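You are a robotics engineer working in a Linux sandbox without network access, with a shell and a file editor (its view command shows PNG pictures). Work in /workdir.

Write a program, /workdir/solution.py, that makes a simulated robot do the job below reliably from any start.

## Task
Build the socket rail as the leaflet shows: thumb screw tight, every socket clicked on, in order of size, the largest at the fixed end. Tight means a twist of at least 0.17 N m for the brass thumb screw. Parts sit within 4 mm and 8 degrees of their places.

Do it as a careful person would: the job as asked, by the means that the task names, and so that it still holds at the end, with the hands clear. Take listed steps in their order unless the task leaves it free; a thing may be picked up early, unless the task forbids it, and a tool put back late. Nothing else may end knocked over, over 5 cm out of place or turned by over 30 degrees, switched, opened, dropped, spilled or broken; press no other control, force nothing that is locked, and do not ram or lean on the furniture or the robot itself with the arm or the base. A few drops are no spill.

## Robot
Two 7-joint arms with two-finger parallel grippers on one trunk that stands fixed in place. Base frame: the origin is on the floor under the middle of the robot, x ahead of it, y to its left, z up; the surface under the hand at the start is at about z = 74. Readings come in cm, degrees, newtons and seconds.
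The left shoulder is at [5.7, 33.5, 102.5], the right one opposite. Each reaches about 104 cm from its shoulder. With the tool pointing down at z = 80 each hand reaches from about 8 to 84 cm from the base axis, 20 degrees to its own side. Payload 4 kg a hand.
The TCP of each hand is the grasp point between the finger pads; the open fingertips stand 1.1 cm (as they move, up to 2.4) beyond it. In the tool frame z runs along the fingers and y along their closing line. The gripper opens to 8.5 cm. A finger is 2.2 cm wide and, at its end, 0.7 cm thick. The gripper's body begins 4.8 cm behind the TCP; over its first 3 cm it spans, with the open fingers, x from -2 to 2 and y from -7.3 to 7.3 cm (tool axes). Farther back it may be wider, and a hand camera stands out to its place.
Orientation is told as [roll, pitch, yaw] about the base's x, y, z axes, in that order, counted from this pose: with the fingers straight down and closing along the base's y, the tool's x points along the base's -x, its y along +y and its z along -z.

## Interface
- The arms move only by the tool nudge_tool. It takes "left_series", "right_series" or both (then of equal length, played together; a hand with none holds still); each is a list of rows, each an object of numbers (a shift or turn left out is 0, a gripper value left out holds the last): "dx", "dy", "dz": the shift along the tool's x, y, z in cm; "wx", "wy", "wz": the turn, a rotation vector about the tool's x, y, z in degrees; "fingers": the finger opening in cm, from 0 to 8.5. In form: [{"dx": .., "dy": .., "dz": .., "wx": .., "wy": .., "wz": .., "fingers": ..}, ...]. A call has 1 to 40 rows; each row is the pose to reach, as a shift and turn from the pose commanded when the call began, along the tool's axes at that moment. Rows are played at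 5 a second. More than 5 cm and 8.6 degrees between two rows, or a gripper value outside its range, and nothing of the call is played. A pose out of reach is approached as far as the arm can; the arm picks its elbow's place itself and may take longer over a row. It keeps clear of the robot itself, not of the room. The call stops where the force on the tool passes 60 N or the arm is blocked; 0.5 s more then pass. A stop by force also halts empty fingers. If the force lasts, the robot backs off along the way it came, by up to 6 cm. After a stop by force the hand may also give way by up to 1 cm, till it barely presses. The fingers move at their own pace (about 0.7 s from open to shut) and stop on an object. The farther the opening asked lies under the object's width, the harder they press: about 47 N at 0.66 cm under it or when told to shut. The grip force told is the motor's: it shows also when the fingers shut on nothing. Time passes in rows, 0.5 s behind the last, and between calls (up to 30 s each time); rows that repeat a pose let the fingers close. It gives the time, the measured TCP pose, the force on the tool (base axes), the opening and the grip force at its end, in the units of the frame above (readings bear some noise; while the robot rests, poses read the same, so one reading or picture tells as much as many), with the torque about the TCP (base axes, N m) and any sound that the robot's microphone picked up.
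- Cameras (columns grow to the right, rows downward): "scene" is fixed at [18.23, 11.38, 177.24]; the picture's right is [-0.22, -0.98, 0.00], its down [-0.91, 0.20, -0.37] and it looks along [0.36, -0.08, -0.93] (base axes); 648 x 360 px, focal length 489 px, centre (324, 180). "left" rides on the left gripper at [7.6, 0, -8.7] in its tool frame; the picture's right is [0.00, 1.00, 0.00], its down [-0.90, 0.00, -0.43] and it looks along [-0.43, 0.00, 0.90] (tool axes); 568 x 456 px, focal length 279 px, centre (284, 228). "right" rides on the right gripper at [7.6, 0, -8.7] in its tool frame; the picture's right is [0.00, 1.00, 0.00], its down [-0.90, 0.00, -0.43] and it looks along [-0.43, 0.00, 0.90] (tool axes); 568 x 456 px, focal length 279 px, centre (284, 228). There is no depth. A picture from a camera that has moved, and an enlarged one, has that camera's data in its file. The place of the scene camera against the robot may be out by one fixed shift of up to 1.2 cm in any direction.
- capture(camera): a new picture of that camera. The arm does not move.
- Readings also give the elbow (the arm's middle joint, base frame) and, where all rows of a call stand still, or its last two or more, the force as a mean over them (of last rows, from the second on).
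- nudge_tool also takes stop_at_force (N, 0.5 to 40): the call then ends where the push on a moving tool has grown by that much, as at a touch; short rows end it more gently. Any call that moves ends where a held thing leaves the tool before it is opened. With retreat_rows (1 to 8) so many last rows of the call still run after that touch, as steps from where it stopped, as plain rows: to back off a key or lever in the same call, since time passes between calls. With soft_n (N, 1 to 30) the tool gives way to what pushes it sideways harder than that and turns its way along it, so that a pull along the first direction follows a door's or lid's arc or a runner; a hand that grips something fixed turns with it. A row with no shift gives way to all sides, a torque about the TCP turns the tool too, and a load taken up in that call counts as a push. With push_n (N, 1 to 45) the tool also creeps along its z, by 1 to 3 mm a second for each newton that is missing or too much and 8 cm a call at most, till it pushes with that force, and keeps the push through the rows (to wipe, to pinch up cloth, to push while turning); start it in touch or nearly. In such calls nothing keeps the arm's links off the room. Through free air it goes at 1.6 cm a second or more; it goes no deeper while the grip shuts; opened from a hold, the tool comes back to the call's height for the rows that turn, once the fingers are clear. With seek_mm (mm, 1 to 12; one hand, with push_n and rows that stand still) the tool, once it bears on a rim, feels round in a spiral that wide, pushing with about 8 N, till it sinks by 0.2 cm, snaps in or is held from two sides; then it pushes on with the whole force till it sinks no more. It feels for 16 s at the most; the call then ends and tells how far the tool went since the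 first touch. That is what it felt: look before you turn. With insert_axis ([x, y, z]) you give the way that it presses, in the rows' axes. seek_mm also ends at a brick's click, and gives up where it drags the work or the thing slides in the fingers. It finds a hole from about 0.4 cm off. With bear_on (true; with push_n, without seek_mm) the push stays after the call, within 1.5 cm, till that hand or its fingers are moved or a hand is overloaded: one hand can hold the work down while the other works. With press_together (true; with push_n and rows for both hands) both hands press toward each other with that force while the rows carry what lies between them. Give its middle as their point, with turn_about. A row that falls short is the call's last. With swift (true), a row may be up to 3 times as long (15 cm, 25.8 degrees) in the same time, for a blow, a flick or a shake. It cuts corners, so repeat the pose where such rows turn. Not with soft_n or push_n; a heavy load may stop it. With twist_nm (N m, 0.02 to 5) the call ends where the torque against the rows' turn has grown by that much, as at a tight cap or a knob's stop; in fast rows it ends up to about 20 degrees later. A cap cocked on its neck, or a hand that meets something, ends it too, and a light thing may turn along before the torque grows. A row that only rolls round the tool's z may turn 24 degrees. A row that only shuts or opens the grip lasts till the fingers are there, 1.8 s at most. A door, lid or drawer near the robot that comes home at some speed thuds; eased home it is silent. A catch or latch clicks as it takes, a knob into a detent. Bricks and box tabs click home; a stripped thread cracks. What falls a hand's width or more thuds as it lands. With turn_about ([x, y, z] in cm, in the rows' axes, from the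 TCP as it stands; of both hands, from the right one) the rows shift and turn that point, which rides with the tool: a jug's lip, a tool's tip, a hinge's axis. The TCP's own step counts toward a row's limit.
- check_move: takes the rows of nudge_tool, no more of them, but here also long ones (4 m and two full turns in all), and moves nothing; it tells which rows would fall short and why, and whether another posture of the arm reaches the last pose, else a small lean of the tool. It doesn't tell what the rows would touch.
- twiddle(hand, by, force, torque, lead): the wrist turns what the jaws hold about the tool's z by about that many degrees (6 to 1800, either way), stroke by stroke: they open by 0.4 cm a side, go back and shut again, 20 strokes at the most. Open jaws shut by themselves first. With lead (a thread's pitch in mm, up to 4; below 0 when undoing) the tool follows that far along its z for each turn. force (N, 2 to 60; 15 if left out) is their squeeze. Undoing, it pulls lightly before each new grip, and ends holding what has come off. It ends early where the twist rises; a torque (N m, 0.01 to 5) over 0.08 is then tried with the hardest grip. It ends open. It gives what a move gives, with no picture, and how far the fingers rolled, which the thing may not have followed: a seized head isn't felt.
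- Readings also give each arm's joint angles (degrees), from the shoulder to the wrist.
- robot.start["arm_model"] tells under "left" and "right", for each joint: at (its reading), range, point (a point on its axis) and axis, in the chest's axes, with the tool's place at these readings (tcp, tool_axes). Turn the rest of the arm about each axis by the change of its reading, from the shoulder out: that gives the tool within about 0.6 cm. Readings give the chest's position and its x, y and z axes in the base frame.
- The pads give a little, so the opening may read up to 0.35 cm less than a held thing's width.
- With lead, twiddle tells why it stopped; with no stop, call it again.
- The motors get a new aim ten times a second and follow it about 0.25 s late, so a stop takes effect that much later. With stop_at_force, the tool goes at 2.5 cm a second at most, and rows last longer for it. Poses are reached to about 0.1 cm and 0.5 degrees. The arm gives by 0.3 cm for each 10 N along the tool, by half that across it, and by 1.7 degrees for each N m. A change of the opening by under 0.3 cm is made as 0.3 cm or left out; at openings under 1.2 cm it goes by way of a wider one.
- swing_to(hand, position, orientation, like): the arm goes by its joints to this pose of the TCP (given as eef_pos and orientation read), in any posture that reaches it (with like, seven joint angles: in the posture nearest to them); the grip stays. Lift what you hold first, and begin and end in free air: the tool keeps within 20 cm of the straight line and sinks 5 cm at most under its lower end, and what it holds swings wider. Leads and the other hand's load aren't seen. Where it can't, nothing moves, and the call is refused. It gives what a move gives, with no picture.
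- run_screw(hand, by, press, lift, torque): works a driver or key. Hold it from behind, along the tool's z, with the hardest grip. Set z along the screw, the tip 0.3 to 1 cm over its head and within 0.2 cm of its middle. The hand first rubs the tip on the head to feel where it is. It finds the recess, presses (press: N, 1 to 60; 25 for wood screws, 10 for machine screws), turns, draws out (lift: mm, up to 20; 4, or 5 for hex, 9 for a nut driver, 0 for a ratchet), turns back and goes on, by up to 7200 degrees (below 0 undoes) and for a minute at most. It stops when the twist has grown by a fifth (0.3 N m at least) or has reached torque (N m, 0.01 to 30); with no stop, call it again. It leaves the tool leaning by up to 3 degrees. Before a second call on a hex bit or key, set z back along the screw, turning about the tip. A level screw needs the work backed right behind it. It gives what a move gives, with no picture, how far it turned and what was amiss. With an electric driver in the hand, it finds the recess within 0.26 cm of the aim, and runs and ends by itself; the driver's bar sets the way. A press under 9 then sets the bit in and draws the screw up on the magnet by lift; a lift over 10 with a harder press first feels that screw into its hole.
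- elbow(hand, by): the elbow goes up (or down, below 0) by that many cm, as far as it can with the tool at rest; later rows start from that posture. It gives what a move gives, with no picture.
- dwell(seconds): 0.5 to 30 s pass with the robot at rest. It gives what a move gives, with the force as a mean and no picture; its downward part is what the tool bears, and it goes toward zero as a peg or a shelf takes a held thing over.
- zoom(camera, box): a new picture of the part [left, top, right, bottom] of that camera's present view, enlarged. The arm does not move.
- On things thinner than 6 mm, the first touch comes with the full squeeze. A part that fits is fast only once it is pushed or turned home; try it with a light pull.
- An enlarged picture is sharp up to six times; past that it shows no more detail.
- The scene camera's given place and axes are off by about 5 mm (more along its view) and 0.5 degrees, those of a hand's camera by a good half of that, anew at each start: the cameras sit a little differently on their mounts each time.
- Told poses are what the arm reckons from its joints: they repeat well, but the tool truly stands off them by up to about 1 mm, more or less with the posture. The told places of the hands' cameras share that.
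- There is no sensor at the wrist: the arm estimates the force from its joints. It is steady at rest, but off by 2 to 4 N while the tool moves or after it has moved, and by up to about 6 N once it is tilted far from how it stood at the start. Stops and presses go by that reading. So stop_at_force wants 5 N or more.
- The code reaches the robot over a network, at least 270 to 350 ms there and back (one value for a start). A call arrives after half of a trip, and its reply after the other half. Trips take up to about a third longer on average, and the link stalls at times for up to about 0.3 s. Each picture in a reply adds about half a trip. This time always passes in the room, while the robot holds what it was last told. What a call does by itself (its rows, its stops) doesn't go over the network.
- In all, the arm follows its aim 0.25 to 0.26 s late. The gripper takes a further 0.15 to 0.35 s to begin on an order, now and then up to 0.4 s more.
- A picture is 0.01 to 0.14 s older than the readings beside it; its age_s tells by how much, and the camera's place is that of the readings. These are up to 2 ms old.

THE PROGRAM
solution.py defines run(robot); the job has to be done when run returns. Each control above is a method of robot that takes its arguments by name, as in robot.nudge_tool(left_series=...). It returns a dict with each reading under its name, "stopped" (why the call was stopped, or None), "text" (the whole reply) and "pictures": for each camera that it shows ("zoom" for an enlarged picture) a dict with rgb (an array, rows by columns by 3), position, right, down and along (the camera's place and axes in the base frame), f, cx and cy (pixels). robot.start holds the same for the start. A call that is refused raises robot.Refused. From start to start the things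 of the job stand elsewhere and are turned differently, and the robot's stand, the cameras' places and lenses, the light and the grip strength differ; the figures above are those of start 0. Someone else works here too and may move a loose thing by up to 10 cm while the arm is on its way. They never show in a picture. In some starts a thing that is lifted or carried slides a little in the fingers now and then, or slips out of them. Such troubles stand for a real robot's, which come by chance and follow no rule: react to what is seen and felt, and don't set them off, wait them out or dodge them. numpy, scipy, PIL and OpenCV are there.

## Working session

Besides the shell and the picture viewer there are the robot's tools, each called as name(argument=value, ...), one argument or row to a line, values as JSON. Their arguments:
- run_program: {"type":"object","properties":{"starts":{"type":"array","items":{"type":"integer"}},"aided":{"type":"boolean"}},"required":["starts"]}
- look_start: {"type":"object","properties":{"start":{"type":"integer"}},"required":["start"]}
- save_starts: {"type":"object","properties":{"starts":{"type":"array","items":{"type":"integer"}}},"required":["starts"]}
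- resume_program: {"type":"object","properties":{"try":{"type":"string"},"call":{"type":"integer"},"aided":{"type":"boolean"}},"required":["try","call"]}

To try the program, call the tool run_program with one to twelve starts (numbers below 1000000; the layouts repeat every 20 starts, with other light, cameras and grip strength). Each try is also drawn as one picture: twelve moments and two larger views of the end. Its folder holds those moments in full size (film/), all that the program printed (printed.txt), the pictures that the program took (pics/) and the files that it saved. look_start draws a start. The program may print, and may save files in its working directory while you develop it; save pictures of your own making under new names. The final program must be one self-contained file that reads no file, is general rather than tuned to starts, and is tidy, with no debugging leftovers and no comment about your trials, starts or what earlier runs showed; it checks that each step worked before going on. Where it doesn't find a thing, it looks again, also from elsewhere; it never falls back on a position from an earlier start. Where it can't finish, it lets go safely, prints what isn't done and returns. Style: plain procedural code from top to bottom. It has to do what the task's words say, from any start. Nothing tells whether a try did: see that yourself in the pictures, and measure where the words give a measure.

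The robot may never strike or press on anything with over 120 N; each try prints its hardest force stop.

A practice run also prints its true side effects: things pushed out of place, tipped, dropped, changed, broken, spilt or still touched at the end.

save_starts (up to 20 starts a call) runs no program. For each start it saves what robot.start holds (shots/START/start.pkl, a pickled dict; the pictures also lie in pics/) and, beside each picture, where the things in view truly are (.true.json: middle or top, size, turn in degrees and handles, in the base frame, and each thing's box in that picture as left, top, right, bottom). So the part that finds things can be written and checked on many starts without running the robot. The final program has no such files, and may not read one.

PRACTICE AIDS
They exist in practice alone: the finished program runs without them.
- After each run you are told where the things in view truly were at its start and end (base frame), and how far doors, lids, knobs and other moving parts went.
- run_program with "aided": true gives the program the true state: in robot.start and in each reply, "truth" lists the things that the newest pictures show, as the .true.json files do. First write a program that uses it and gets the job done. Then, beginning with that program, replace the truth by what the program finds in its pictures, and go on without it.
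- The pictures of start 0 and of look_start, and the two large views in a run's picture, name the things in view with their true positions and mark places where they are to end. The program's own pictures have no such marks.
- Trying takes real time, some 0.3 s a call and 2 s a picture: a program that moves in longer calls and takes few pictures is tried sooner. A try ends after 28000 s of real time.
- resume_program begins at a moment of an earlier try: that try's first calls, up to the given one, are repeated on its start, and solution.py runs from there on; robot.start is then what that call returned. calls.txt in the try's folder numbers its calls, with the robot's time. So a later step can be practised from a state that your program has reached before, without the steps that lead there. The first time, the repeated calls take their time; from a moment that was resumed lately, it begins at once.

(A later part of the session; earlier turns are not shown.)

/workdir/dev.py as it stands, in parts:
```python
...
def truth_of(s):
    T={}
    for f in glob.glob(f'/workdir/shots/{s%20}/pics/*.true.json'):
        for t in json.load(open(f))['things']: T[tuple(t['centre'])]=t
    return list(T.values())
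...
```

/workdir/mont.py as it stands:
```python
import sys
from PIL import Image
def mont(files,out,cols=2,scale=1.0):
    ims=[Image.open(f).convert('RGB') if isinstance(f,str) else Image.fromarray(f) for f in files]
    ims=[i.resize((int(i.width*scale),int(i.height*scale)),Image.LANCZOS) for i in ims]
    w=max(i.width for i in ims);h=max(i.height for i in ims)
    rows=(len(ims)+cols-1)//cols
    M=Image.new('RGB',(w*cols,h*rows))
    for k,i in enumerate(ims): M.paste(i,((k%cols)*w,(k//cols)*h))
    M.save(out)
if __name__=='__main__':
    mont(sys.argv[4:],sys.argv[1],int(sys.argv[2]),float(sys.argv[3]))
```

```bash
cd /workdir && cat src/p7_move.py src/p8_look.py src/x_log.py e9.py dev.py
```

```text
# ---------------------------------------------------------------- getting about

def height_map(margin, loose=True, without=None):
    """The height of the bench and of all that stands on it, each thing widened by margin."""
    if world['rail'] is None:
        return np.full((2000, 1400), BOARD_HEIGHT + 5, np.float32)
    pieces = on_bench(BOARD, LOADING_BLOCK, END_CAP, HOLDER, SIDE_WALL, *PROFILE, *NEST, *LEAFLET)
    for part in world['mounted'] + (world['parts'] if loose else []):
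        if part is not without:
            pieces += pieces_of(part)
    heights = np.full((2000, 1400), world['rail']['p'][2] - BOARD_THICKNESS, np.float32)
    for piece in sorted(pieces, key=lambda piece: piece[:, 2].max()):
        outline = cv2.convexHull(np.int32((piece[:, :2] + [0, 100]) * 80))
        cv2.fillConvexPoly(heights, outline, piece[:, 2].max(), shift=3)
        cv2.polylines(heights, [outline], True, piece[:, 2].max(), max(1, int(20 * margin)), shift=3)
    return heights


def clearance(heights, points):
    """How far points lie above a height map."""
    column = np.clip(points[..., 0] * 10 + 0.5, 0, 1399).astype(int)
    row = np.clip(points[..., 1] * 10 + 1000.5, 0, 1999).astype(int)
    return points[..., 2] - heights[row, column]


def surface_points(pieces, spacing):
    """Points all over six-sided pieces."""
    points = []
    for piece in pieces:
        steps = [np.linspace(0, 1, 2 + int(np.linalg.norm(piece[k] - piece[0]) / spacing)) for k in (4, 2, 1)]
        shares = block(*steps)
        shares = shares[(shares % 1 == 0).any(1)]
        weights = np.abs(1 - block((0, 1), (0, 1), (0, 1))[:, None] - shares).prod(2)
        points.append(weights.T @ piece)
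    return np.vstack(points)


def posed(points, p, Q):
    """Points of the tool at each of several poses."""
    return points @ Q.transpose(0, 2, 1) + p[:, None]


def arm_room(hand, q, heights):
    """For each posture, the least room of wrist, forearm and elbow over the bench and from the robot itself."""
    p, _, places, _ = forward(hand, q)
    share = np.linspace(0, 1, 5)[:, None]
    wrist, elbow = places[:, None, 5], places[:, None, 3]
    links = np.concatenate([wrist + share * (elbow - wrist), wrist + 0.4 * (p[:, None] - wrist)], 1)
    shell = 5.5 * np.vstack([ring(1, 0, 8), -Z])
    room = clearance(heights, links[:, :, None] + shell).min((1, 2))
    other = HANDS[hand == 'left']
    far_p, _, far, _ = forward(other, reading(other, 'joint angles'))
    far = np.vstack([far[0, 5] + share * (far[0, 3] - far[0, 5]), far[0, 5] + share * (far_p - far[0, 5])])
    links = np.concatenate([links, p[:, None]], 1)
    apart = np.linalg.norm(links[:, :, None] - far, axis=3).min((1, 2)) - 20
    from_trunk = np.linalg.norm(np.maximum(np.abs(links[:, [0, 5, 6], :2]) - [0, 20], 0), axis=2).min(1) - 22
    return np.where(np.minimum(apart, from_trunk) > 0, room, -100)


def reachable(hand, p, Q, heights):
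    """For each pose the most natural posture with room for the arm, and whether there is one."""
    q, good = np.zeros((len(p), 7)), np.zeros(len(p), bool)
    for swivel in (0, 20, -25, 40):
        todo = np.flatnonzero(~good)
        if len(todo):
            q[todo], usable = postures(hand, p[todo], Q[todo], swivel)
            good[todo] = usable & (arm_room(hand, q[todo], heights) > 1)
    return q, good


def hand_points(hand):
    """Points all over the hand and what it may hold, in the tool's axes."""
    opening = reading(hand, 'grip_width')
    load = [block((-2.5, 2.5), (-2, 2), (0, 5))] if world['held'] else []
    return surface_points(gripper_pieces(opening) + WRIST_PIECES + load, 1.5)


def travel(hand, p, Q, q):
    """Takes the tool to a pose and posture along a low path that clears everything."""
    heights, points = height_map(2.0), hand_points(hand)
    start, q_start = tool(hand)[0], reading(hand, 'joint angles')
    count = 2 + int(max(np.linalg.norm(p - start) / 2, np.abs(q - q_start).max() / 6))
    share = np.linspace(0, 1, count)[:, None]
    seeds = q_start + share * (q - q_start)
    curve, axes = forward(hand, seeds)[:2]
    line = start + share * (p - start)
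    home = np.array([45, SIDE[hand] * 15, 95]) - line
    routes = []
    for path in [line] + [line + unit(home) * pull * np.sin(np.pi * share) ** 0.5 for pull in (6, 14, 24)] + [curve]:
        lift = np.maximum(0, 2.0 - clearance(heights, posed(points, path, axes)).min(1))
        lift = ndimage.maximum_filter1d(lift, 5)
        path = path + lift[:, None] * Z
        joints, usable = inverse(hand, path, axes, seeds)
        if usable[1:-1].all() and (arm_room(hand, joints, heights)[1:-1] > -1).all():
            routes.append((lift.max() + 2 * len(routes), path, joints, usable))
    if not routes:
        raise Setback(f'the {hand} arm has no clear way')
    _, path, joints, usable = min(routes, key=lambda route: route[0])
    stations, last = [0] * bool(path[0, 2] > start[2] + 0.5), 0
    for k in range(2, count):
        between = forward(hand, np.linspace(joints[last], joints[k], k - last + 1))[0] - path[last:k + 1]
        if np.abs(between[:, :2]).max() > 1.0 or between[:, 2].min() < -0.7 or between[:, 2].max() > 3:
            last = k - 1
            stations.append(last)
    for k in stations + [count - 1] * bool(path[-1, 2] > p[2] + 0.5):
        if usable[k]:
            swing(hand, path[k], axes[k], joints[k])
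    swing(hand, p, Q, q)


def go(hand, p, Q):
    q, good = reachable(hand, p[None], Q[None], height_map(2.0))
    if not good[0]:
        raise Setback(f'the {hand} arm cannot reach {p.round(1)}')
    travel(hand, p, Q, q[0])


def make_way_for(hand):
    """Parks the other arm at its own side."""
    other = HANDS[hand == 'left']
    spot = np.array([27.0, SIDE[other] * 36, 102])
    if np.linalg.norm(tool(other)[0] - spot) > 1:
        go(other, spot, pointing_down(SIDE[other] * 135))


def vantage_points(hand, place, count, distance=24.0):
    """Poses and postures from which the hand's camera sees a place from well different sides."""
    aim = unit(MOUNT_AXES[2] - 0.12 * MOUNT_AXES[1])
    rays = np.array([turn(Z, a) @ turn(Y, b) @ -Z for a in range(0, 360, 30) for b in (12, 26, 40)])
    upright = np.array([pointing_down(yaw) for yaw in range(0, 360, 30)])
    rays, upright = np.repeat(rays, len(upright), 0), np.tile(upright, (len(rays), 1, 1))
    lean = np.cross(upright @ aim, rays)
    lean = unit(lean) * np.degrees(np.arccos(np.clip((upright @ aim * rays).sum(1, keepdims=True), -1, 1)))
    Q = turn(lean) @ upright
    p = place - distance * rays - Q @ MOUNT
    heights = height_map(2.0)
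    good = (np.linalg.norm(lean, axis=1) < 42) & (clearance(heights, posed(hand_points(hand), p, Q)).min(1) > 3)
    good &= clearance(heights, place - rays[:, None] * np.arange(9, distance, 2)[:, None]).min(1) > 0
    p, Q, rays = p[good], Q[good], rays[good]
    q, good = reachable(hand, p, Q, heights)
    p, Q, q, rays = p[good], Q[good], q[good], rays[good]
    chosen, last = [], reading(hand, 'joint angles')
    while len(q) and len(chosen) < count:
        spread = np.degrees(np.arccos(np.clip(rays @ rays[chosen].T, -1, 1))).min(1, initial=42)
        chosen.append((spread - 0.06 * np.abs(q - last).max(1) + 25 * (rays[:, 2] < -0.8) * (not chosen)).argmax())
        last = q[chosen[-1]]
    return [(p[k], Q[k], q[k]) for k in chosen]


# ---------------------------------------------------------------- looking

def calibrate_camera(hand):
    set_fingers(hand, 8.5)
    for x, y, yaw in ((30, 22, 45), (33, 14, 90), (32, 28, 135)):
        go(hand, np.array([x, SIDE[hand] * y, BOARD_HEIGHT + 15]), pointing_down(SIDE[hand] * yaw))
        p, Q = tool(hand)
        pads = calibrate([close_view(hand, p + Q @ [0, side * 4.6, -0.5], 2.4) for side in (1, -1)])
        if pads['match'] > 0.65:
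            world['pads'][hand] = pads
            return
    raise Setback(f'the {hand} camera does not show its fingers clearly')


def survey_views(stations):
    views = []
    for hand in HANDS:
        make_way_for(hand)
        set_fingers(hand, 8.5)
        for x, y, yaw in stations:
            go(hand, np.array([x, SIDE[hand] * y, BOARD_HEIGHT + 31]), pointing_down(SIDE[hand] * yaw))
            views.append(wide_view(hand))
    return views


NEAR_STATIONS = ((48, 30, 90), (62, 30, 90), (62, 8, 90), (46, 8, 90))
FAR_STATIONS = ((30, 12, 90), (38, 30, 180), (50, 5, 180), (55, 12, 30), (58, 33, 30))


def look_from_around(hand, place, radius, count=3):
    make_way_for(hand)
    set_fingers(hand, 8.5)
    views = []
    for p, Q, q in vantage_points(hand, place, count):
        travel(hand, p, Q, q)
        views.append(close_view(hand, place, radius))
    return views


def hand_for(place):
    return 'left' if place[1] > 0 else 'right'


import pickle as _pk, time as _tm
_LOG=[]
_mv=make_view
def make_view(hand,picture):
    v=_mv(hand,picture)
    pic=dict(picture); pic['rgb']=cv2.imencode('.jpg',picture['rgb'][...,::-1],[1,96,cv2.IMWRITE_JPEG_SAMPLING_FACTOR,cv2.IMWRITE_JPEG_SAMPLING_FACTOR_444])[1]
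    v['n']=len(_LOG)
    _LOG.append(dict(hand=hand,pic=pic,r={k:x for k,x in world['reading'].items() if k not in('pictures','text','truth','arm_model')},pads={k:world['pads'][hand][k] for k in 'pQ'}))
    return v
_NOTES=[]
def note(*a): _NOTES.append(a)
def _dump(): _pk.dump(dict(views=_LOG,notes=_NOTES,start={k:x for k,x in world['robot'].start.items() if k!='pictures'}),open('log.pkl','wb'))
np.set_printoptions(precision=2,suppress=True,linewidth=170)
def run(robot):
    world.clear()
    world.update(robot=robot, reading=robot.start, arms={h: make_arm(robot.start, h) for h in HANDS}, rail=None,
                 pads={h: dict(p=np.zeros(3), Q=np.eye(3)) for h in HANDS}, parts=[], mounted=[], held=None)
    try:
        for hand in HANDS:
            make_way_for(hand); calibrate_camera(hand); note('cal',hand,world['pads'][hand]['match'])
        views=survey_views(NEAR_STATIONS); note('survey',[v['n'] for v in views])
        R=world['rail']=find_rail(views); note('rail',R['p'],R['Q'])
        world['parts']=find_parts(views,placed(R,[14,-5,0]),65,False)
        print('rail',R['p'],{c:sum(p['colour']==c for p in world['parts']) for c in('red','brass','dark')})
        todo=sorted(world['parts'],key=lambda p:-p['p'][1])
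        while todo:
            c=todo[0]['p']; todo=[p for p in todo if np.linalg.norm(p['p']-c)>5.5]
            V=look_from_around(hand_for(c),c,8); note('look',c,[v['n'] for v in V])
    except Setback as e: print('SETBACK',e)
    finally: _dump()
import pickle,glob,json,time,os,sys
for f in sorted(glob.glob('/workdir/src/p[0-9]*.py')): exec(compile(open(f).read(),f,'exec'))
from mont import mont
np.set_printoptions(precision=2,suppress=True,linewidth=170)
def overlay(v,parts,k=1,gam=.7,wire=()):
    im=cv2.resize((255*(v['rgb']/255.)**gam).astype('uint8'),None,fx=k,fy=k,interpolation=cv2.INTER_CUBIC)
    for pt in (parts if isinstance(parts,list) else [parts]):
        s=seen_edges(v,pt)
        for u,o in zip(s['pixels'],s['outline']): cv2.circle(im,tuple(np.round(((u+.5)*k-.5)*8).astype(int)),6,(0,255,0) if o else (0,200,255),-1,cv2.LINE_AA,3)
    for pc in wire:
        m=cv2.resize(silhouette(v,[pc]).astype('uint8'),None,fx=k,fy=k,interpolation=0); cv2.drawContours(im,cv2.findContours(m,cv2.RETR_LIST,1)[0],-1,(255,0,255),1)
    return im
def truth_of(s):
    T={}
    for f in glob.glob(f'/workdir/shots/{s%20}/pics/*.true.json'):
        for t in json.load(open(f))['things']: T[tuple(t['centre'])]=t
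    return list(T.values())
class FakeRobot:
    Refused=RuntimeError
def fake(s):
    R=FakeRobot(); R.start=pickle.load(open(f'/workdir/shots/{s%20}/start.pkl','rb'))
    world.clear(); world.update(robot=R,reading=R.start,arms={h:make_arm(R.start,h) for h in HANDS},pads={h:dict(p=np.zeros(3),Q=np.eye(3)) for h in HANDS},parts=[],mounted=[],held=None)
def lview(l):
    world['reading']=l['r']; return make_view(l['hand'],l['pic'])
def maskim(v):
    im=(v['rgb']*.6).astype('uint8')
    for c,col in (('red',(255,0,0)),('blue',(0,80,255)),('brass',(255,255,0)),('dark',(0,255,0))):
        m=colour_mask(v,c); im[m]=im[m]//2+np.array(col,'uint8')//2
    im[v['clear']==0]=v['rgb'][v['clear']==0]//2+np.array([60,0,90],'uint8')
    return im
def desc(p): return f"{p['kind']:6s} {middle(p)} tilt {tilt_of(p):4.0f} d {2.8*p.get('wide',1):.2f} m {p.get('match',0):.2f} {p.get('detail',0):.2f} {'' if p.get('legible',True) else 'ILLEGIBLE'}"
def compare(s,parts,verbose=True):
    T=truth_of(s); out=[]
    for p in parts:
        t=min(T,key=lambda t:np.linalg.norm(middle(p)-t['centre'])); d=np.linalg.norm(middle(p)-t['centre'])
        bad=p['kind']=='lump' or (d<2 and (p['kind'] not in t['name'] or d>.5 or abs(t['tilt']-tilt_of(p))>15)) or p.get('match',0)<.65
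        if verbose or bad: print('  ','BAD' if bad else '   ',desc(p),*(('|',t['name'][:12],round(d,2),t['tilt']) if d<2 else ()))
    print('  counts',{k:sum(p['kind']==k for p in parts) for k in list(COUNTS)+['lump']})
def loadlog(run):
    D=pickle.load(open(f'/workdir/runs/{run}/log.pkl','rb')); s=int(run.split('start')[1]); fake(s)
    for n in D['notes']:
        if n[0]=='rail': world['rail']=dict(p=n[1],Q=n[2],shape=SHAPES['rail'],colour=None)
    return D,s
def getview(D,n):
    l=D['views'][n]; world['reading']=l['r']; world['pads'][l['hand']]=l['pads']
    return make_view(l['hand'],dict(l['pic'],rgb=np.ascontiguousarray(cv2.imdecode(l['pic']['rgb'],1)[...,::-1])))
```

```bash
cd /workdir && ls runs | tail -30; cat e5.py; echo ------; cat e6.py; echo -----; cat e7.py; echo -----; cat e8.py; cat t14.py; cat mont.py
```

```text
002_start0
003_start0
004_start0
005_start0
006_start0
007_start0
007_start1
007_start2
007_start3
007_start4
007_start5
007_start6
007_start7
007_start8
007_start9
008_start0
009_start0
010_start0
011_start0
012_start10
012_start11
012_start12
012_start19
def run(robot):
    init(robot); h='right'; rxx,ryy=54.17,-12.33
    sw('left',[45,35,100],down(90))
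    for k,(x,y,yaw) in enumerate([(62.32,-13,-149.5),(65.8,-2.1,-94),(63.7,3.9,-110)]):
        sw(h,[x,y,88],down(yaw)); z=75.2+1.35+tip(1.2)
        move(h,[x,y,z+3],down(yaw),fingers=3); move(h,[x,y,z],down(yaw),stop_at_force=8); show(h,'at')
        grip(h,0); show(h,'grip'); move(h,[x,y,z+5],down(yaw)); zoomat(h,[x,y,81.5],3)
        Q=down(-90) if k!=1 else down(-180)
        move(h,[rxx,ryy-3,z+3],Q); move(h,[rxx,ryy-3,z+.75],Q); show(h,'block'); zoomat(h,[rxx,ryy-2,76.5],4)
        for d in (-1.2,0.5,2.5,8):
            move(h,[rxx,ryy+d,z+.75],Q,stop_at_force=15); show(h,'slide')
        zoomat(h,[rxx,ryy+8,76.5],4)
        move(h,[rxx,ryy+18,z+.75],Q,stop_at_force=15); show(h,'slide')
        move(h,[rxx,ryy+33.4-1.9-3.8*k+.3,z+.75],Q,stop_at_force=15); show(h,'home')
        grip(h,3); move(h,pose(h)[0]+[0,0,6]); zoomat(h,pose(h)[0]*[1,1,0]+[0,0,77],5)
    sw(h,[45,-30,100],down(-90)); h='left'
    for k,(x,y,yaw,d) in enumerate([(62.23,26.7,90,3.5),(62.2,20.1,90,2.9)]):
        sw(h,[x,y,88],down(yaw)); z=75.2+1.8+tip(d)
        move(h,[x,y,z+4],down(yaw),fingers=d+1.4); move(h,[x,y,z],down(yaw),stop_at_force=8); show(h,'at')
        grip(h,0); show(h,'grip'); move(h,[x,y,z+5.5],down(yaw)); zoomat(h,[x,y,82.5],3)
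        Q=down(90+30*k); c=np.array([rxx,ryy+33.4-1.9-3.8*k,z+.7+1.2])
        move(h,c+[0,0,3.5],Q); move(h,c+[0,0,1.7],Q); zoomat(h,c-[0,0,4],4); print('goal',c)
        move(h,c-[0,0,.3],Q,stop_at_force=6); show(h,'touch')
        if k==1:
            for i in range(4):
                call('nudge_tool',left_series=[{'wz':5},{'wz':10},{'wz':10}],push_n=6); show(h,'turn')
        for f in (10,20,30,40):
            call('nudge_tool',left_series=[{'dz':0}]*6,push_n=f); show(h,f'push {f}')
        zoomat(h,c-[0,0,4],4)
        move(h,pose(h)[0]+[0,0,.8],Q,stop_at_force=5); show(h,'pull')
        grip(h,d+1); move(h,pose(h)[0]+[0,0,6]); zoomat(h,c-[0,0,2],4)
    dump()
------
def run(robot):
    init(robot); h='right'; rxx,ryy=54.17,-12.33
    sw('left',[45,35,100],down(90))
    # stop
    x,y,yaw=45.9,-7,-133
    sw(h,[x,y,88],down(yaw)); z=75.2+1.35+tip(2.4)
    move(h,[x,y,z+3],down(yaw),fingers=4); move(h,[x,y,z],down(yaw),stop_at_force=8); show(h,'at')
    grip(h,0); show(h,'grip'); move(h,[x,y,z+5],down(yaw)); zoomat(h,[x,y,81.5],3)
    Q=down(-90)
    move(h,[rxx,ryy-3,z+3],Q); move(h,[rxx,ryy-3,z+.75],Q); zoomat(h,[rxx,ryy-1,76.5],4)
    move(h,[rxx,ryy+1.45,z+.75],Q,stop_at_force=15); show(h,'slide')
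    grip(h,4); move(h,pose(h)[0]+[0,0,6]); zoomat(h,[rxx,ryy+1.45,77],3)
    # screw by shank
    t=np.array([48.63,-32.83,76.42]); a=np.array([.941,.337,0]); c=t+1.2*a; yaw=19.7-180
    z=75.2+.5+tip(.58); g=np.array([c[0],c[1],z])
    sw(h,g+[0,0,8],down(yaw)); move(h,g+[0,0,3],down(yaw),fingers=2); zoomat(h,t+2*a,4); move(h,g,down(yaw),stop_at_force=8); grip(h,0); show(h,'shank')
    move(h,g+[0,0,5]); zoomat(h,t+2*a+[0,0,5],4)
    g2=np.array([38,-20,z-1.2+.03]); move(h,g2+[0,0,6],down(-90)); move(h,g2,down(-90),stop_at_force=8); grip(h,2); move(h,g2+[0,0,5]); zoomat(h,g2-[0,0,2],4)
    # head: axis now heading 90
    a=np.array([0,1.,0]); hc=np.array([38,-20,75.22])+a*2.6
    for yaw,tl in ((90,60),(-90,60)):
        Q=down(yaw,tl); print(yaw,Q[:,2],Q[:,0])
    Q=down(90,60)
    if Q[:,2]@a>0: Q=down(-90,60)
    g=hc-Q[:,2]*(tip(2.44)-.8)+Q[:,0]*.2
    sw(h,g-Q[:,2]*4+[0,0,4],Q,(0,-25,25,50,-50)); show(h,'pre'); move(h,g-Q[:,2]*3,Q,fingers=4); zoomat(h,hc,4); move(h,g,Q,stop_at_force=8); grip(h,0); show(h,'head')
    move(h,g+[0,0,10],Q); zoomat(h,hc+[0,0,10]-a*1.5,3.5)
    tipin=Q.T@(hc-3.8*a-g); ain=Q.T@a
    Q2=down(-90,-30); print(Q2@ain)
    hole=np.array([rxx,ryy+1.45,75.2+.7+2.2]); p=hole-Q2@tipin
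    sw(h,p+[0,0,6],Q2,(0,-25,25)); move(h,p+[0,0,.5],Q2); zoomat(h,hole+[0,0,1.5],3.5); show(h,'over')
    move(h,p-[0,0,2.4],Q2,stop_at_force=6); show(h,'in'); print(p); zoomat(h,hole+[0,0,1],3.5)
    grip(h,4); move(h,pose(h)[0]-Q2[:,2]*5,Q2); zoomat(h,hole+[0,0,1],3.5)
    Q=down(-90); g=hole+[0,0,-2.2+3.2+tip(2.44)+.1]
    move(h,g+[0,0,4],Q); zoomat(h,hole+[0,0,1],3.5); move(h,g,Q,stop_at_force=6); grip(h,0); show(h,'top')
    dump()
    for i in range(3):
        r=call('twiddle',hand=h,by=900,force=20,torque=.25,lead=1); show(h,'twiddle'); zoomat(h,hole+[0,0,1],3.5)
    dump()
-----
def run(robot):
    init(robot); h='right'; rxx,ryy=54.17,-12.33
    hole=np.array([rxx,ryy+1.45,75.2+.7+2.2]); p,Q2=pose(h)
    r=call('nudge_tool',right_series=[{'dz':0}]*3,push_n=8,seek_mm=4,insert_axis=(Q2.T@[0,0,-1]).tolist()); show(h,'seek'); zoomat(h,hole+[0,0,1],3.5)
    grip(h,4); show(h,'open');move(h,pose(h)[0]-Q2[:,2]*5,Q2); zoomat(h,hole+[0,0,1],3.5)
    Q=down(-90); g=hole+[0,0,-2.2+3.2+tip(2.44)+.1]
    move(h,g+[0,0,4],Q); zoomat(h,hole+[0,0,1],3.5); move(h,g,Q,stop_at_force=6); grip(h,0); show(h,'top')
    dump()
    for i in range(3):
        r=call('twiddle',hand=h,by=900,force=20,torque=.25,lead=1); show(h,'twiddle'); zoomat(h,hole+[0,0,1],3.5)
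    dump()
-----
def run(robot):
    init(robot); h='right'
    for t in (.25,.35,.5,.7,1.0):
        r=call('twiddle',hand=h,by=200,force=20,torque=t,lead=1); show(h,f'twiddle {t}')
exec(open('dev.py').read())
ims=[]; E=[]
for run in sys.argv[1:]:
    D,s=loadlog(run); T=truth_of(s); print(run,[n[1:] for n in D['notes'] if n[0]=='cal'])
    for n in D['notes']:
        if n[0]!='look': continue
        V=[getview(D,i) for i in n[2]]; t=time.time(); P=find_parts(V,n[1],7,True); bad=False
        for i,p in enumerate(P):
            far=np.linalg.norm((p['p']-n[1])[:2])
            if p['kind']=='lump':
                if far<5.5: print('  lump',n[2],p['colour'],p['p']); bad=True
                continue
            m=p['match']; p=P[i]=sharpen(p,p['views']); far=np.linalg.norm((middle(p)-n[1])[:2])
            if far>5.5: continue
            t=min(T,key=lambda t:np.linalg.norm(middle(p)-t['centre'])); d=middle(p)-t['centre']; known=np.linalg.norm(d)<2.5
            b=(known and (p['kind'] not in t['name'] or np.linalg.norm(d)>.3 or abs(t['tilt']-tilt_of(p))>4)) or p['match']<.5 or not p.get('legible',1)
            if known: E.append((p['kind'],t['name'][:11],d,tilt_of(p)-t['tilt'],2.8*p['wide'],p['match'],m))
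            if b or not known: print('  ','BAD' if b else '   ',n[2],desc(p),'c %.2f'%m,*(('|',t['name'][:12],d,t['tilt']) if known else ()))
            bad|=b
        if bad: ims+=[overlay(v,[p for p in P if p['kind']!='lump']) for v in V]+[maskim(V[0])]
for k in sorted({e[1] for e in E}):
    e=[x for x in E if x[1]==k]; print(k,len(e),'d',np.median([x[2] for x in e],0),np.median(np.abs([x[2] for x in e]),0),'tilt',np.median(np.abs([x[3] for x in e])).round(1),'w',np.percentile([x[4] for x in e],[0,50,100]),'m',np.percentile([x[5] for x in e],[0,50]),np.percentile([x[6] for x in e],[0,50]))
if ims: mont(ims[:20],'m1.png',4,.75)
import sys
from PIL import Image
def mont(files,out,cols=2,scale=1.0):
    ims=[Image.open(f).convert('RGB') if isinstance(f,str) else Image.fromarray(f) for f in files]
    ims=[i.resize((int(i.width*scale),int(i.height*scale)),Image.LANCZOS) for i in ims]
    w=max(i.width for i in ims);h=max(i.height for i in ims)
    rows=(len(ims)+cols-1)//cols
    M=Image.new('RGB',(w*cols,h*rows))
    for k,i in enumerate(ims): M.paste(i,((k%cols)*w,(k//cols)*h))
    M.save(out)
if __name__=='__main__':
    mont(sys.argv[4:],sys.argv[1],int(sys.argv[2]),float(sys.argv[3]))
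```

View /workdir/start0/pics/000_scene.png

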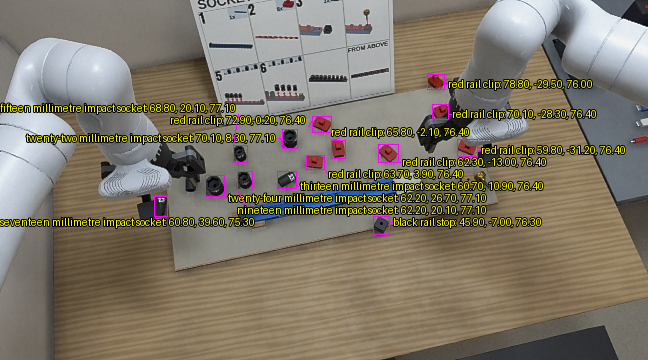

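```bash
cd /workdir && cat > t17.py <<'E'
exec(open('dev.py').read())
for s in range(20):
    T=truth_of(s)
    print(s,' | '.join(f"{t['name'].split()[0][:6] if 'sock' in t['name'] else t['name'].split()[-1]} {t['centre'][0]:.0f},{t['centre'][1]:.0f}"+(f" t{t['tilt']:.0f}" if t['tilt']>3 else '') for t in sorted(T,key=lambda t:t['name'].split()[-1])))
print(T[0])
E
python3 t17.py; cat runs/006_start0/printed.txt | head -80
```

```text
0 clip 66,-2 | clip 73,0 | clip 68,-37 | clip 60,-31 | clip 62,-13 | clip 64,4 | clip 70,-28 | clip 79,-30 t30 | twenty 62,27 | twenty 70,8 | twenty 70,36 t91 | ninete 62,20 | sevent 61,40 t90 | fiftee 69,20 | thirte 61,11 t90 | stop 46,-7
1 clip 68,4 | clip 65,-11 | clip 75,-28 | clip 76,-38 | clip 74,-18 | clip 64,-4 | clip 61,-40 t32 | clip 66,-34 | twenty 64,22 | twenty 69,8 | twenty 68,35 t90 | ninete 60,14 t91 | sevent 61,32 t90 | fiftee 72,15 t90 | thirte 62,6 t90 | stop 44,-26 t29
2 clip 58,-26 | clip 68,-19 | clip 63,-31 | clip 73,-27 | clip 73,3 | clip 68,-7 | clip 75,-33 | clip 59,-38 | twenty 62,22 | twenty 71,10 | twenty 66,34 t116 | ninete 62,15 | sevent 53,40 t90 | fiftee 69,15 | thirte 63,4 t90 | stop 48,-10
3 clip 66,-20 | clip 71,-29 | clip 64,-40 | clip 75,-39 | clip 63,-8 | clip 73,-8 | clip 59,-38 | clip 59,-44 | twenty 62,17 | twenty 65,2 | twenty 72,26 t91 | ninete 59,11 t91 | sevent 63,27 t90 | fiftee 69,10 | thirte 59,5 t90 | stop 43,-16 t101
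4 clip 74,-14 | clip 67,2 | clip 59,-21 | clip 65,-29 | clip 74,0 | clip 61,4 | clip 68,-18 | clip 73,-25 | twenty 61,34 | twenty 67,14 | twenty 70,40 t91 | ninete 60,26 t91 | sevent 59,41 t90 | fiftee 69,28 t90 | thirte 59,18 t90 | stop 56,-32 t101
5 clip 65,-13 | clip 71,-18 | clip 62,-23 | clip 67,-28 | clip 66,7 | clip 62,-1 | clip 73,-35 t34 | clip 68,-34 | twenty 60,26 | twenty 73,18 | twenty 68,38 t91 | ninete 62,20 | sevent 65,32 t90 | fiftee 68,22 t90 | thirte 63,15 t90 | stop 56,-35 t31
6 clip 66,-9 | clip 76,-15 | clip 70,-46 t18 | clip 64,-39 | clip 78,-5 | clip 70,-20 | clip 76,-34 | clip 84,-40 t26 | twenty 67,17 | twenty 76,0 | twenty 73,37 t90 | ninete 64,8 t91 | sevent 64,23 t90 | fiftee 76,10 t90 | thirte 67,4 | stop 48,-34
7 clip 75,-2 | clip 67,-16 | clip 82,-30 | clip 66,-31 | clip 66,3 | clip 79,-13 | clip 68,-39 | clip 80,-40 t32 | twenty 69,21 | twenty 74,11 | twenty 72,32 t91 | ninete 67,15 | sevent 71,42 t90 | fiftee 74,15 | thirte 69,9 t90 | stop 48,-26 t101
8 clip 65,-9 | clip 65,-21 | clip 81,-28 | clip 70,-33 | clip 73,-4 | clip 78,-19 | clip 66,-39 | clip 82,-36 | twenty 64,23 | twenty 72,7 | twenty 73,27 t91 | ninete 65,15 t91 | sevent 67,28 | fiftee 78,16 t90 | thirte 66,10 t90 | stop 52,-12
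9 clip 62,-6 | clip 75,-5 | clip 74,-35 | clip 63,-37 | clip 70,2 | clip 68,-25 | clip 74,-27 | clip 60,-28 | twenty 62,22 | twenty 72,11 | twenty 68,38 t90 | ninete 60,16 t91 | sevent 60,29 t90 | fiftee 69,15 | thirte 59,9 t90 | stop 57,-35
10 clip 62,3 | clip 60,-13 | clip 66,-31 t32 | clip 76,-30 t33 | clip 63,9 | clip 73,-9 | clip 57,-31 | clip 65,-23 | twenty 63,33 | twenty 70,14 | twenty 68,39 t91 | ninete 62,25 | sevent 62,41 t90 | fiftee 68,22 t90 | thirte 61,19 t90 | stop 42,-9 t104
11 clip 75,-6 | clip 71,-15 | clip 58,-19 | clip 79,-22 t30 | clip 64,-8 | clip 74,8 | clip 74,-31 | clip 68,-21 | twenty 60,36 | twenty 67,15 | ninete 62,25 | sevent 61,45 t110 | fiftee 72,23 t90 | thirte 61,20 t90 | ten 68,34 t90 | stop 56,-29
12 clip 64,-12 | clip 72,14 | clip 67,-20 | clip 83,-27 | clip 79,14 | clip 64,5 | clip 68,-27 | clip 76,-30 t35 | twenty 67,32 | twenty 74,18 | twenty 72,41 t91 | ninete 67,25 | sevent 64,38 t90 | fiftee 72,24 t90 | thirte 65,20 t90 | stop 52,-6
13 clip 71,-2 | clip 62,-15 | clip 66,-31 | clip 74,-29 | clip 66,-6 | clip 70,-18 | clip 62,-36 | clip 68,-41 | twenty 64,24 | twenty 71,7 | twenty 73,32 t91 | ninete 60,16 t91 | sevent 59,32 t90 | fiftee 68,17 t90 | thirte 61,4 t90 | stop 55,-27
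14 clip 65,-2 | clip 69,4 | clip 62,-33 | clip 75,-22 | clip 63,-9 | clip 72,-15 | clip 60,-28 | clip 68,-22 | twenty 62,27 | twenty 71,9 | twenty 69,36 t91 | ninete 60,18 t91 | sevent 62,37 t90 | fiftee 70,14 t90 | thirte 63,9 t90 | stop 42,-16
15 clip 64,-16 | clip 77,-8 | clip 64,-26 | clip 70,-37 | clip 79,-17 | clip 68,-4 | clip 82,-30 | clip 77,-34 | twenty 66,26 | twenty 75,6 | twenty 74,27 t91 | ninete 68,14 t91 | sevent 70,34 t114 | fiftee 74,15 | thirte 64,6 t90 | stop 48,-20
16 clip 73,-5 | clip 75,-21 | clip 70,-40 t28 | clip 63,-39 | clip 60,2 | clip 63,-5 | clip 76,-33 | clip 70,-26 | twenty 60,23 | twenty 73,11 | twenty 73,34 t64 | ninete 62,15 | sevent 66,31 t91 | fiftee 69,15 | thirte 64,11 t90 | stop 53,-25
17 clip 75,9 | clip 68,2 | clip 68,-26 | clip 59,-36 t24 | clip 60,-14 | clip 65,-20 | clip 74,-27 | clip 67,-36 t37 | twenty 62,27 | twenty 72,14 | twenty 70,37 t91 | ninete 60,19 t91 | sevent 60,38 t90 | fiftee 64,19 t90 | thirte 62,11 t90 | stop 50,-19
18 clip 65,-11 | clip 72,3 | clip 70,-18 | clip 68,-28 | clip 78,16 | clip 69,-3 | clip 79,-28 | clip 84,-19 t26 | twenty 67,32 | twenty 78,23 | twenty 76,38 t91 | ninete 68,26 t91 | sevent 67,38 | fiftee 74,25 | thirte 69,16 t90 | stop 62,-22
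19 clip 59,5 | clip 69,-2 | clip 61,-28 | clip 74,-35 t31 | clip 64,12 | clip 60,-14 | clip 81,-23 t125 | clip 68,-24 | twenty 60,28 | twenty 71,12 | twenty 67,40 t70 | ninete 62,20 | sevent 60,36 t90 | fiftee 73,18 t90 | thirte 60,11 t90 | stop 55,-23
{'name': 'red rail clip', 'centre': [59.4, 4.9, 76.4], 'size': [3.8, 2.8, 2.5], 'yaw': -15.0, 'tilt': 0, 'foot_top_z': [75.2, 77.7], 'box': [149, 219, 173, 250]}
left dt 8.3 from [-29.   32.9 -55.3  79.1  26.9  81.7 154.3] want [23.7 37.8  0.  60.9 -0.  81.3  6.3] got [22.6, 37.8, -2.2, 61.0, 1.2, 81.2, 5.4] [58.01, 9.98, 100.0] [0.2, 0.1, 150.1] None
right dt 7.1 from [-12.9  32.  -50.8  80.8  24.7  78.8 141.5] want [-81.2  38.4 -98.4 130.3 135.6 -16.4  95.5] got [-81.3, 38.2, -98.1, 130.4, 134.1, -16.8, 96.8] [43.52, -15.03, 109.14] [0.6, -64.7, 59.4] None
left dt 6.8 from [22.5 37.8 -2.2 61.   1.2 81.2  5.5] want [23.7 37.8  0.  60.9 -0.  81.3 96.3] got [24.1, 37.7, 0.8, 61.1, -0.5, 81.1, 96.5] [58.03, 10.0, 99.98] [-0.1, 0.0, 60.2] None
 t 25.3 [58.03, 10.0, 99.97] [-0.1, 0.0, 60.2] F [0.2, 0.6, 2.1] M [-0.09, 0.01, -0.05] w 5.04 0.0 None {}
 t 27.5 [58.03, 10.0, 99.97] [-0.1, 0.0, 60.2] F [0.2, 0.7, 2.2] M [-0.1, 0.01, -0.04] w 3.03 0.1 None {}
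 t 29.6 [58.03, 10.0, 99.97] [-0.1, 0.0, 60.2] F [0.3, 0.7, 2.1] M [-0.11, 0.01, -0.06] w 1.23 0.1 None {}
 t 31.8 [58.03, 10.0, 99.97] [-0.1, 0.0, 60.2] F [0.3, 0.6, 2.1] M [-0.11, 0.01, -0.05] w 0.0 34.0 None {}
```

```bash
cd /workdir && cut -c1-260 runs/008_start0/printed.txt | tail -50; cat src/base0.py | head -80; ls runs/008_start0 runs/008_start0/pics | head -50
```

```text
at t 15.8 [62.35, -13.0, 78.91] [0.2, -0.1, -149.3] F [-1.3, 0.4, 3.1] M [-0.09, -0.17, 0.11] w 3.0 0.0 []
grip t 17.5 [62.35, -12.99, 78.96] [0.2, -0.1, -149.3] F [-1.3, 0.4, 3.2] M [-0.08, -0.19, 0.14] w 0.0 36.0 []
block t 23.2 [54.15, -15.25, 79.64] [-0.2, 0.2, -90.1] F [-0.7, -2.2, -0.1] M [0.24, -0.08, 0.11] w 0.0 36.5 []
slide t 25.3 [54.14, -13.56, 79.79] [0.4, 0.0, -90.1] F [-0.7, -2.5, -1.8] M [0.27, -0.12, 0.02] w 0.0 36.6 []
slide t 27.0 [54.16, -11.89, 79.67] [-0.2, 0.1, -89.6] F [0.8, -2.5, 0.0] M [0.29, 0.06, 0.11] w 0.0 36.0 []
slide t 28.8 [54.22, -9.8, 79.81] [-0.2, -0.3, -90.1] F [-1.4, -3.8, -1.4] M [0.53, -0.43, 0.01] w 0.0 36.1 []
slide t 32.1 [54.18, -4.31, 79.75] [0.2, -0.1, -90.1] F [-1.0, -1.7, 0.5] M [0.21, -0.26, -0.01] w 0.0 36.4 []
slide t 37.6 [54.09, 5.69, 79.67] [0.2, -0.1, -90.1] F [-0.1, -3.5, 0.5] M [0.43, -0.07, 0.12] w 0.0 36.3 []
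home t 44.1 [54.21, 19.42, 79.97] [0.2, 0.3, -90.0] F [-0.7, -1.7, -0.5] M [0.19, -0.23, 0.13] w 0.0 36.7 []
at t 53.5 [65.72, -2.07, 78.99] [0.0, -0.1, -94.2] F [-1.1, -1.2, -0.3] M [0.16, -0.24, 0.1] w 3.0 0.0 []
grip t 55.3 [65.75, -2.1, 79.03] [0.0, 0.0, -94.2] F [-1.1, -1.2, -0.1] M [0.16, -0.23, 0.11] w 1.23 47.0 []
block t 61.3 [54.23, -15.35, 79.77] [0.0, 0.3, 180.0] F [-2.1, -0.3, 1.7] M [-0.02, -0.41, 0.1] w 1.23 47.0 []
slide t 63.6 [54.15, -13.48, 79.74] [0.0, -0.3, -180.0] F [-2.0, -4.0, 3.3] M [0.32, -0.43, 0.15] w 1.23 46.3 []
slide t 65.1 [54.21, -11.81, 79.72] [0.0, -0.2, -179.9] F [-1.4, -2.5, 1.4] M [0.17, -0.29, 0.11] w 1.23 46.6 []
slide t 66.9 [54.12, -9.85, 79.71] [0.1, 0.1, 179.6] F [-2.8, -3.1, 2.2] M [0.46, -0.4, -0.01] w 1.23 46.5 []
slide t 70.0 [54.2, -4.34, 79.71] [0.1, 0.2, -179.9] F [-1.5, -2.9, -1.3] M [0.36, -0.24, 0.0] w 1.23 47.0 []
slide t 75.4 [54.11, 5.67, 79.72] [0.0, -0.3, -179.9] F [-1.6, -3.8, -1.5] M [0.39, -0.5, 0.11] w 1.23 46.7 []
home t 80.3 [54.21, 15.67, 79.72] [-0.3, 0.3, -179.9] F [-1.2, -2.5, -1.4] M [0.3, -0.26, 0.05] w 1.23 46.6 []
at t 92.0 [63.7, 3.92, 79.02] [0.1, 0.0, -110.2] F [-2.6, -1.5, 1.4] M [0.2, -0.41, 0.05] w 3.0 0.0 []
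grip t 93.5 [63.7, 3.92, 79.05] [0.1, 0.0, -110.2] F [-2.4, -1.5, 1.7] M [0.19, -0.41, 0.06] w 1.23 47.2 []
block t 99.3 [54.11, -15.38, 79.71] [0.2, -0.4, -89.8] F [-2.3, -1.7, 0.9] M [0.23, -0.31, 0.14] w 1.23 46.8 []
slide t 102.2 [54.15, -13.55, 79.72] [0.0, 0.2, -89.9] F [-3.2, -3.1, 0.4] M [0.44, -0.47, 0.12] w 1.23 46.8 []
slide t 103.9 [54.15, -11.86, 79.72] [0.0, 0.1, -90.2] F [-1.5, -0.7, -0.9] M [0.08, -0.28, 0.04] w 1.23 46.7 []
slide t 105.6 [54.15, -9.77, 79.74] [0.0, 0.1, -89.9] F [0.6, -2.3, 1.5] M [0.32, -0.09, 0.02] w 1.23 46.7 []
slide t 108.7 [54.19, -4.43, 79.73] [-0.1, 0.1, -89.9] F [-2.0, -3.1, -0.8] M [0.45, -0.29, 0.2] w 1.23 46.8 []
slide t 114.2 [54.17, 5.73, 79.69] [-0.1, -0.4, -89.9] F [-1.3, -3.0, 0.7] M [0.33, -0.29, 0.01] w 1.23 46.4 []
home t 117.5 [54.24, 11.8, 79.74] [-0.1, 0.0, -90.4] F [-2.0, -1.9, -0.2] M [0.23, -0.41, 0.06] w 1.23 46.3 []
at t 131.2 [62.22, 26.74, 79.27] [0.0, -0.1, 90.2] F [2.3, -0.1, 1.5] M [0.09, 0.21, -0.04] w 4.92 0.1 []
grip t 133.4 [62.27, 26.67, 79.26] [0.0, 0.2, 90.1] F [2.0, -0.1, 1.1] M [0.04, 0.26, 0.04] w 3.48 45.7 []
goal [54.17 19.17 81.2 ]
touch t 140.5 [54.17, 19.12, 80.88] [0.0, 0.1, 89.8] F [1.0, 1.8, 0.7] M [-0.26, 0.1, -0.07] w 3.48 46.1 []
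push 10 t 142.6 [54.19, 19.1, 80.69] [0.0, 0.2, 89.8] F [-1.5, 1.5, 7.8] M [-0.1, 0.04, -0.05] w 3.48 46.5 []
push 20 t 144.8 [54.2, 19.1, 80.69] [-0.1, 0.2, 89.8] F [-2.9, 2.5, 17.9] M [-0.26, 0.25, -0.04] w 3.48 45.7 []
push 30 t 146.9 [54.21, 19.09, 80.45] [-0.2, 0.2, 89.9] F [-5.7, 3.1, 26.0] M [-0.12, 0.29, -0.05] w 3.48 46.5 []
push 40 t 149.0 [54.22, 19.07, 80.28] [-0.3, 0.1, 89.9] F [-9.3, 4.6, 37.2] M [-0.05, 0.31, -0.07] w 3.48 46.0 []
pull t 150.8 [54.24, 19.05, 80.26] [-0.2, 0.1, 90.3] F [-5.1, 3.2, 22.9] M [-0.12, 0.06, -0.07] w 3.48 46.4 []
at t 161.0 [62.21, 20.07, 79.28] [-0.1, 0.1, 89.9] F [0.8, 1.3, 1.8] M [-0.27, 0.15, 0.11] w 4.23 0.1 []
grip t 163.2 [62.21, 20.06, 79.35] [-0.2, 0.1, 90.3] F [0.5, 1.2, 2.2] M [-0.24, 0.03, 0.09] w 2.88 47.3 []
goal [54.17 15.37 81.26]
touch t 169.9 [54.25, 15.31, 82.55] [-0.1, -0.1, 120.0] F [0.8, 1.9, 2.6] M [-0.23, 0.1, -0.03] w 2.88 46.5 ["stopped in row 1 (left hand): the force on the tool changed by as much as was asked; the commanded pose now lies on the row's line, as far along as th
turn t 171.4 [54.21, 15.34, 82.54] [0.0, 0.2, 109.8] F [0.5, 1.5, 6.2] M [-0.05, 0.18, 0.04] w 2.88 47.1 []
turn t 172.9 [54.19, 15.37, 82.54] [-0.1, 0.0, 99.7] F [1.6, 1.9, 3.4] M [-0.17, 0.24, 0.01] w 2.88 46.7 []
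turn t 174.3 [54.15, 15.32, 82.25] [-0.2, -0.2, 90.0] F [2.8, 1.8, 1.3] M [-0.18, 0.45, 0.02] w 2.88 46.7 []
turn t 175.9 [54.24, 15.32, 82.19] [0.1, -0.2, 80.1] F [0.9, 2.1, 5.3] M [-0.28, 0.13, 0.3] w 2.88 46.5 []
push 10 t 178.0 [54.25, 15.31, 82.17] [0.1, -0.2, 80.1] F [-0.3, 2.6, 8.9] M [-0.27, 0.19, 0.31] w 2.88 47.0 []
push 20 t 180.1 [54.26, 15.24, 81.68] [-0.1, -0.1, 79.7] F [-2.6, 2.7, 18.1] M [-0.33, 0.14, 0.09] w 2.88 47.4 []
push 30 t 182.2 [54.25, 15.24, 81.04] [-0.1, -0.1, 79.5] F [-6.7, 4.1, 27.1] M [-0.24, 0.17, -0.05] w 2.88 47.1 ['heard: snap']
push 40 t 184.2 [54.28, 15.23, 80.74] [-0.1, -0.2, 79.5] F [-9.5, 5.7, 38.2] M [-0.24, 0.34, -0.01] w 2.85 46.8 []
pull t 186.9 [54.11, 15.51, 80.72] [0.3, 0.4, 119.9] F [-8.4, 6.5, 23.7] M [0.0, 0.13, -0.39] w 2.88 46.7 []
import numpy as np, cv2, pickle
from scipy.spatial.transform import Rotation as Rot
R0=np.diag([-1.,1,-1])
S={}
def ori(rpy): return Rot.from_euler('xyz',rpy,degrees=True).as_matrix()@R0
def rpy(R): return Rot.from_matrix(R@R0).as_euler('xyz',degrees=True)
def rz(a): return Rot.from_euler('z',a,degrees=True).as_matrix()
def ry(a): return Rot.from_euler('y',a,degrees=True).as_matrix()
def rx(a): return Rot.from_euler('x',a,degrees=True).as_matrix()
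def down(yaw,tilt=0): return rz(yaw)@ry(tilt)@R0
def init(robot): S['robot']=robot; S['r']=robot.start; S['log']=[]
def call(name,**k):
    r=getattr(S['robot'],name)(**k)
    if 'left_eef_pos' in r: S['r']=r
    return r
def pose(h): return np.array(S['r'][h+'_eef_pos']),ori(S['r'][h+'_orientation'])
def rows_to(h,way,fingers=None,step=4.5,turn=8):
    p0,Q0=pose(h); p,Q=p0,Q0; rows=[]
    for p1,Q1 in way:
        p1=np.array(p1,float); w=Rot.from_matrix(Q.T@Q1).as_rotvec()
        n=int(max(1,np.ceil(np.linalg.norm(p1-p)/step),np.ceil(np.degrees(np.linalg.norm(w))/turn)))
        for i in range(1,n+1):
            d=Q0.T@(p+(p1-p)*i/n-p0); v=Rot.from_matrix(Q0.T@Q@Rot.from_rotvec(w*i/n).as_matrix()).as_rotvec(degrees=True)
            row=dict(zip(['dx','dy','dz','wx','wy','wz'],map(float,[*d,*v])))
            if fingers is not None: row['fingers']=fingers
            rows.append(row)
        p,Q=p1,Q1
    return rows
def move(h,p,Q=None,fingers=None,step=4.5,turn=8,**k):
    if Q is None: Q=pose(h)[1]
    rows=rows_to(h,[(p,Q)],fingers,step,turn)
    r=call('nudge_tool',**{h+'_series':rows[:40]},**k)
    if len(rows)>40 and not r['stopped']: return move(h,p,Q,fingers,step,turn,**k)
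    return r
def grip(h,w,n=1):
    return call('nudge_tool',**{h+'_series':[{'fingers':w}]*n})
def show(h,tag=''):
    r=S['r']; print(tag,'t',r['time'],r[h+'_eef_pos'],r[h+'_orientation'],'F',r[h+'_ft_force'],'M',r[h+'_moment'],'w',r[h+'_grip_width'],r[h+'_grip_force'],r['stopped'],{k:v for k,v in r.items() if 'sound' in k or 'heard' in k})
CAM=np.array([7.6,0,-8.7]); ALONG=np.array([-.43,0,.903])
def camlook(h,target,dist,yaw,tilt=25.5):
    Q=down(yaw,tilt); return np.array(target)-Q@(CAM+dist*ALONG),Q
def zoomat(h,X,rad):
    p,Q=pose(h); c=p+Q@CAM; A=np.array([Q@[0,1,0],Q@[-.903,0,-.43],Q@ALONG]); v=A@(np.array(X)-c)
    u=279*v[:2]/v[2]+[284,228]; hh=max(38,279*rad/v[2]); hw=hh*568/456
    u=np.clip(u,[hw,hh],[568-hw,456-hh])
    r=call('zoom',camera=h,box=[float(u[0]-hw),float(u[1]-hh),float(u[0]+hw),float(u[1]+hh)])
    keep(h,r['pictures']['zoom'],r); return r
def snap(h):
    r=call('capture',camera=h); keep(h,r['pictures'][h],r); return r
def keep(h,pic,r):
    S['log'].append(dict(hand=h,pic=pic,pose=pose(h),truth=r.get('truth'),r={k:v for k,v in S['r'].items() if k not in('pictures','text','truth')}))
def dump(): pickle.dump(S['log'],open('log.pkl','wb'))
runs/008_start0:
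calls.txt
film
film.png
log.pkl
pics
printed.txt
solution.py

runs/008_start0/pics:
000_left.json
000_left.png
000_right.json
000_right.png
000_scene.json
000_scene.png
009_zoom.json
009_zoom.png
013_zoom.json
013_zoom.png
019_zoom.json
019_zoom.png
026_zoom.json
026_zoom.png
034_zoom.json
034_zoom.png
038_zoom.json
038_zoom.png
044_zoom.json
044_zoom.png
051_zoom.json
051_zoom.png
059_zoom.json
059_zoom.png
062_zoom.json
062_zoom.png
069_zoom.json
069_zoom.png
075_zoom.json
075_zoom.png
084_zoom.json
084_zoom.png
088_zoom.json
088_zoom.png
095_zoom.json
095_zoom.png
099_zoom.json
099_zoom.png
106_zoom.json
106_zoom.png
```

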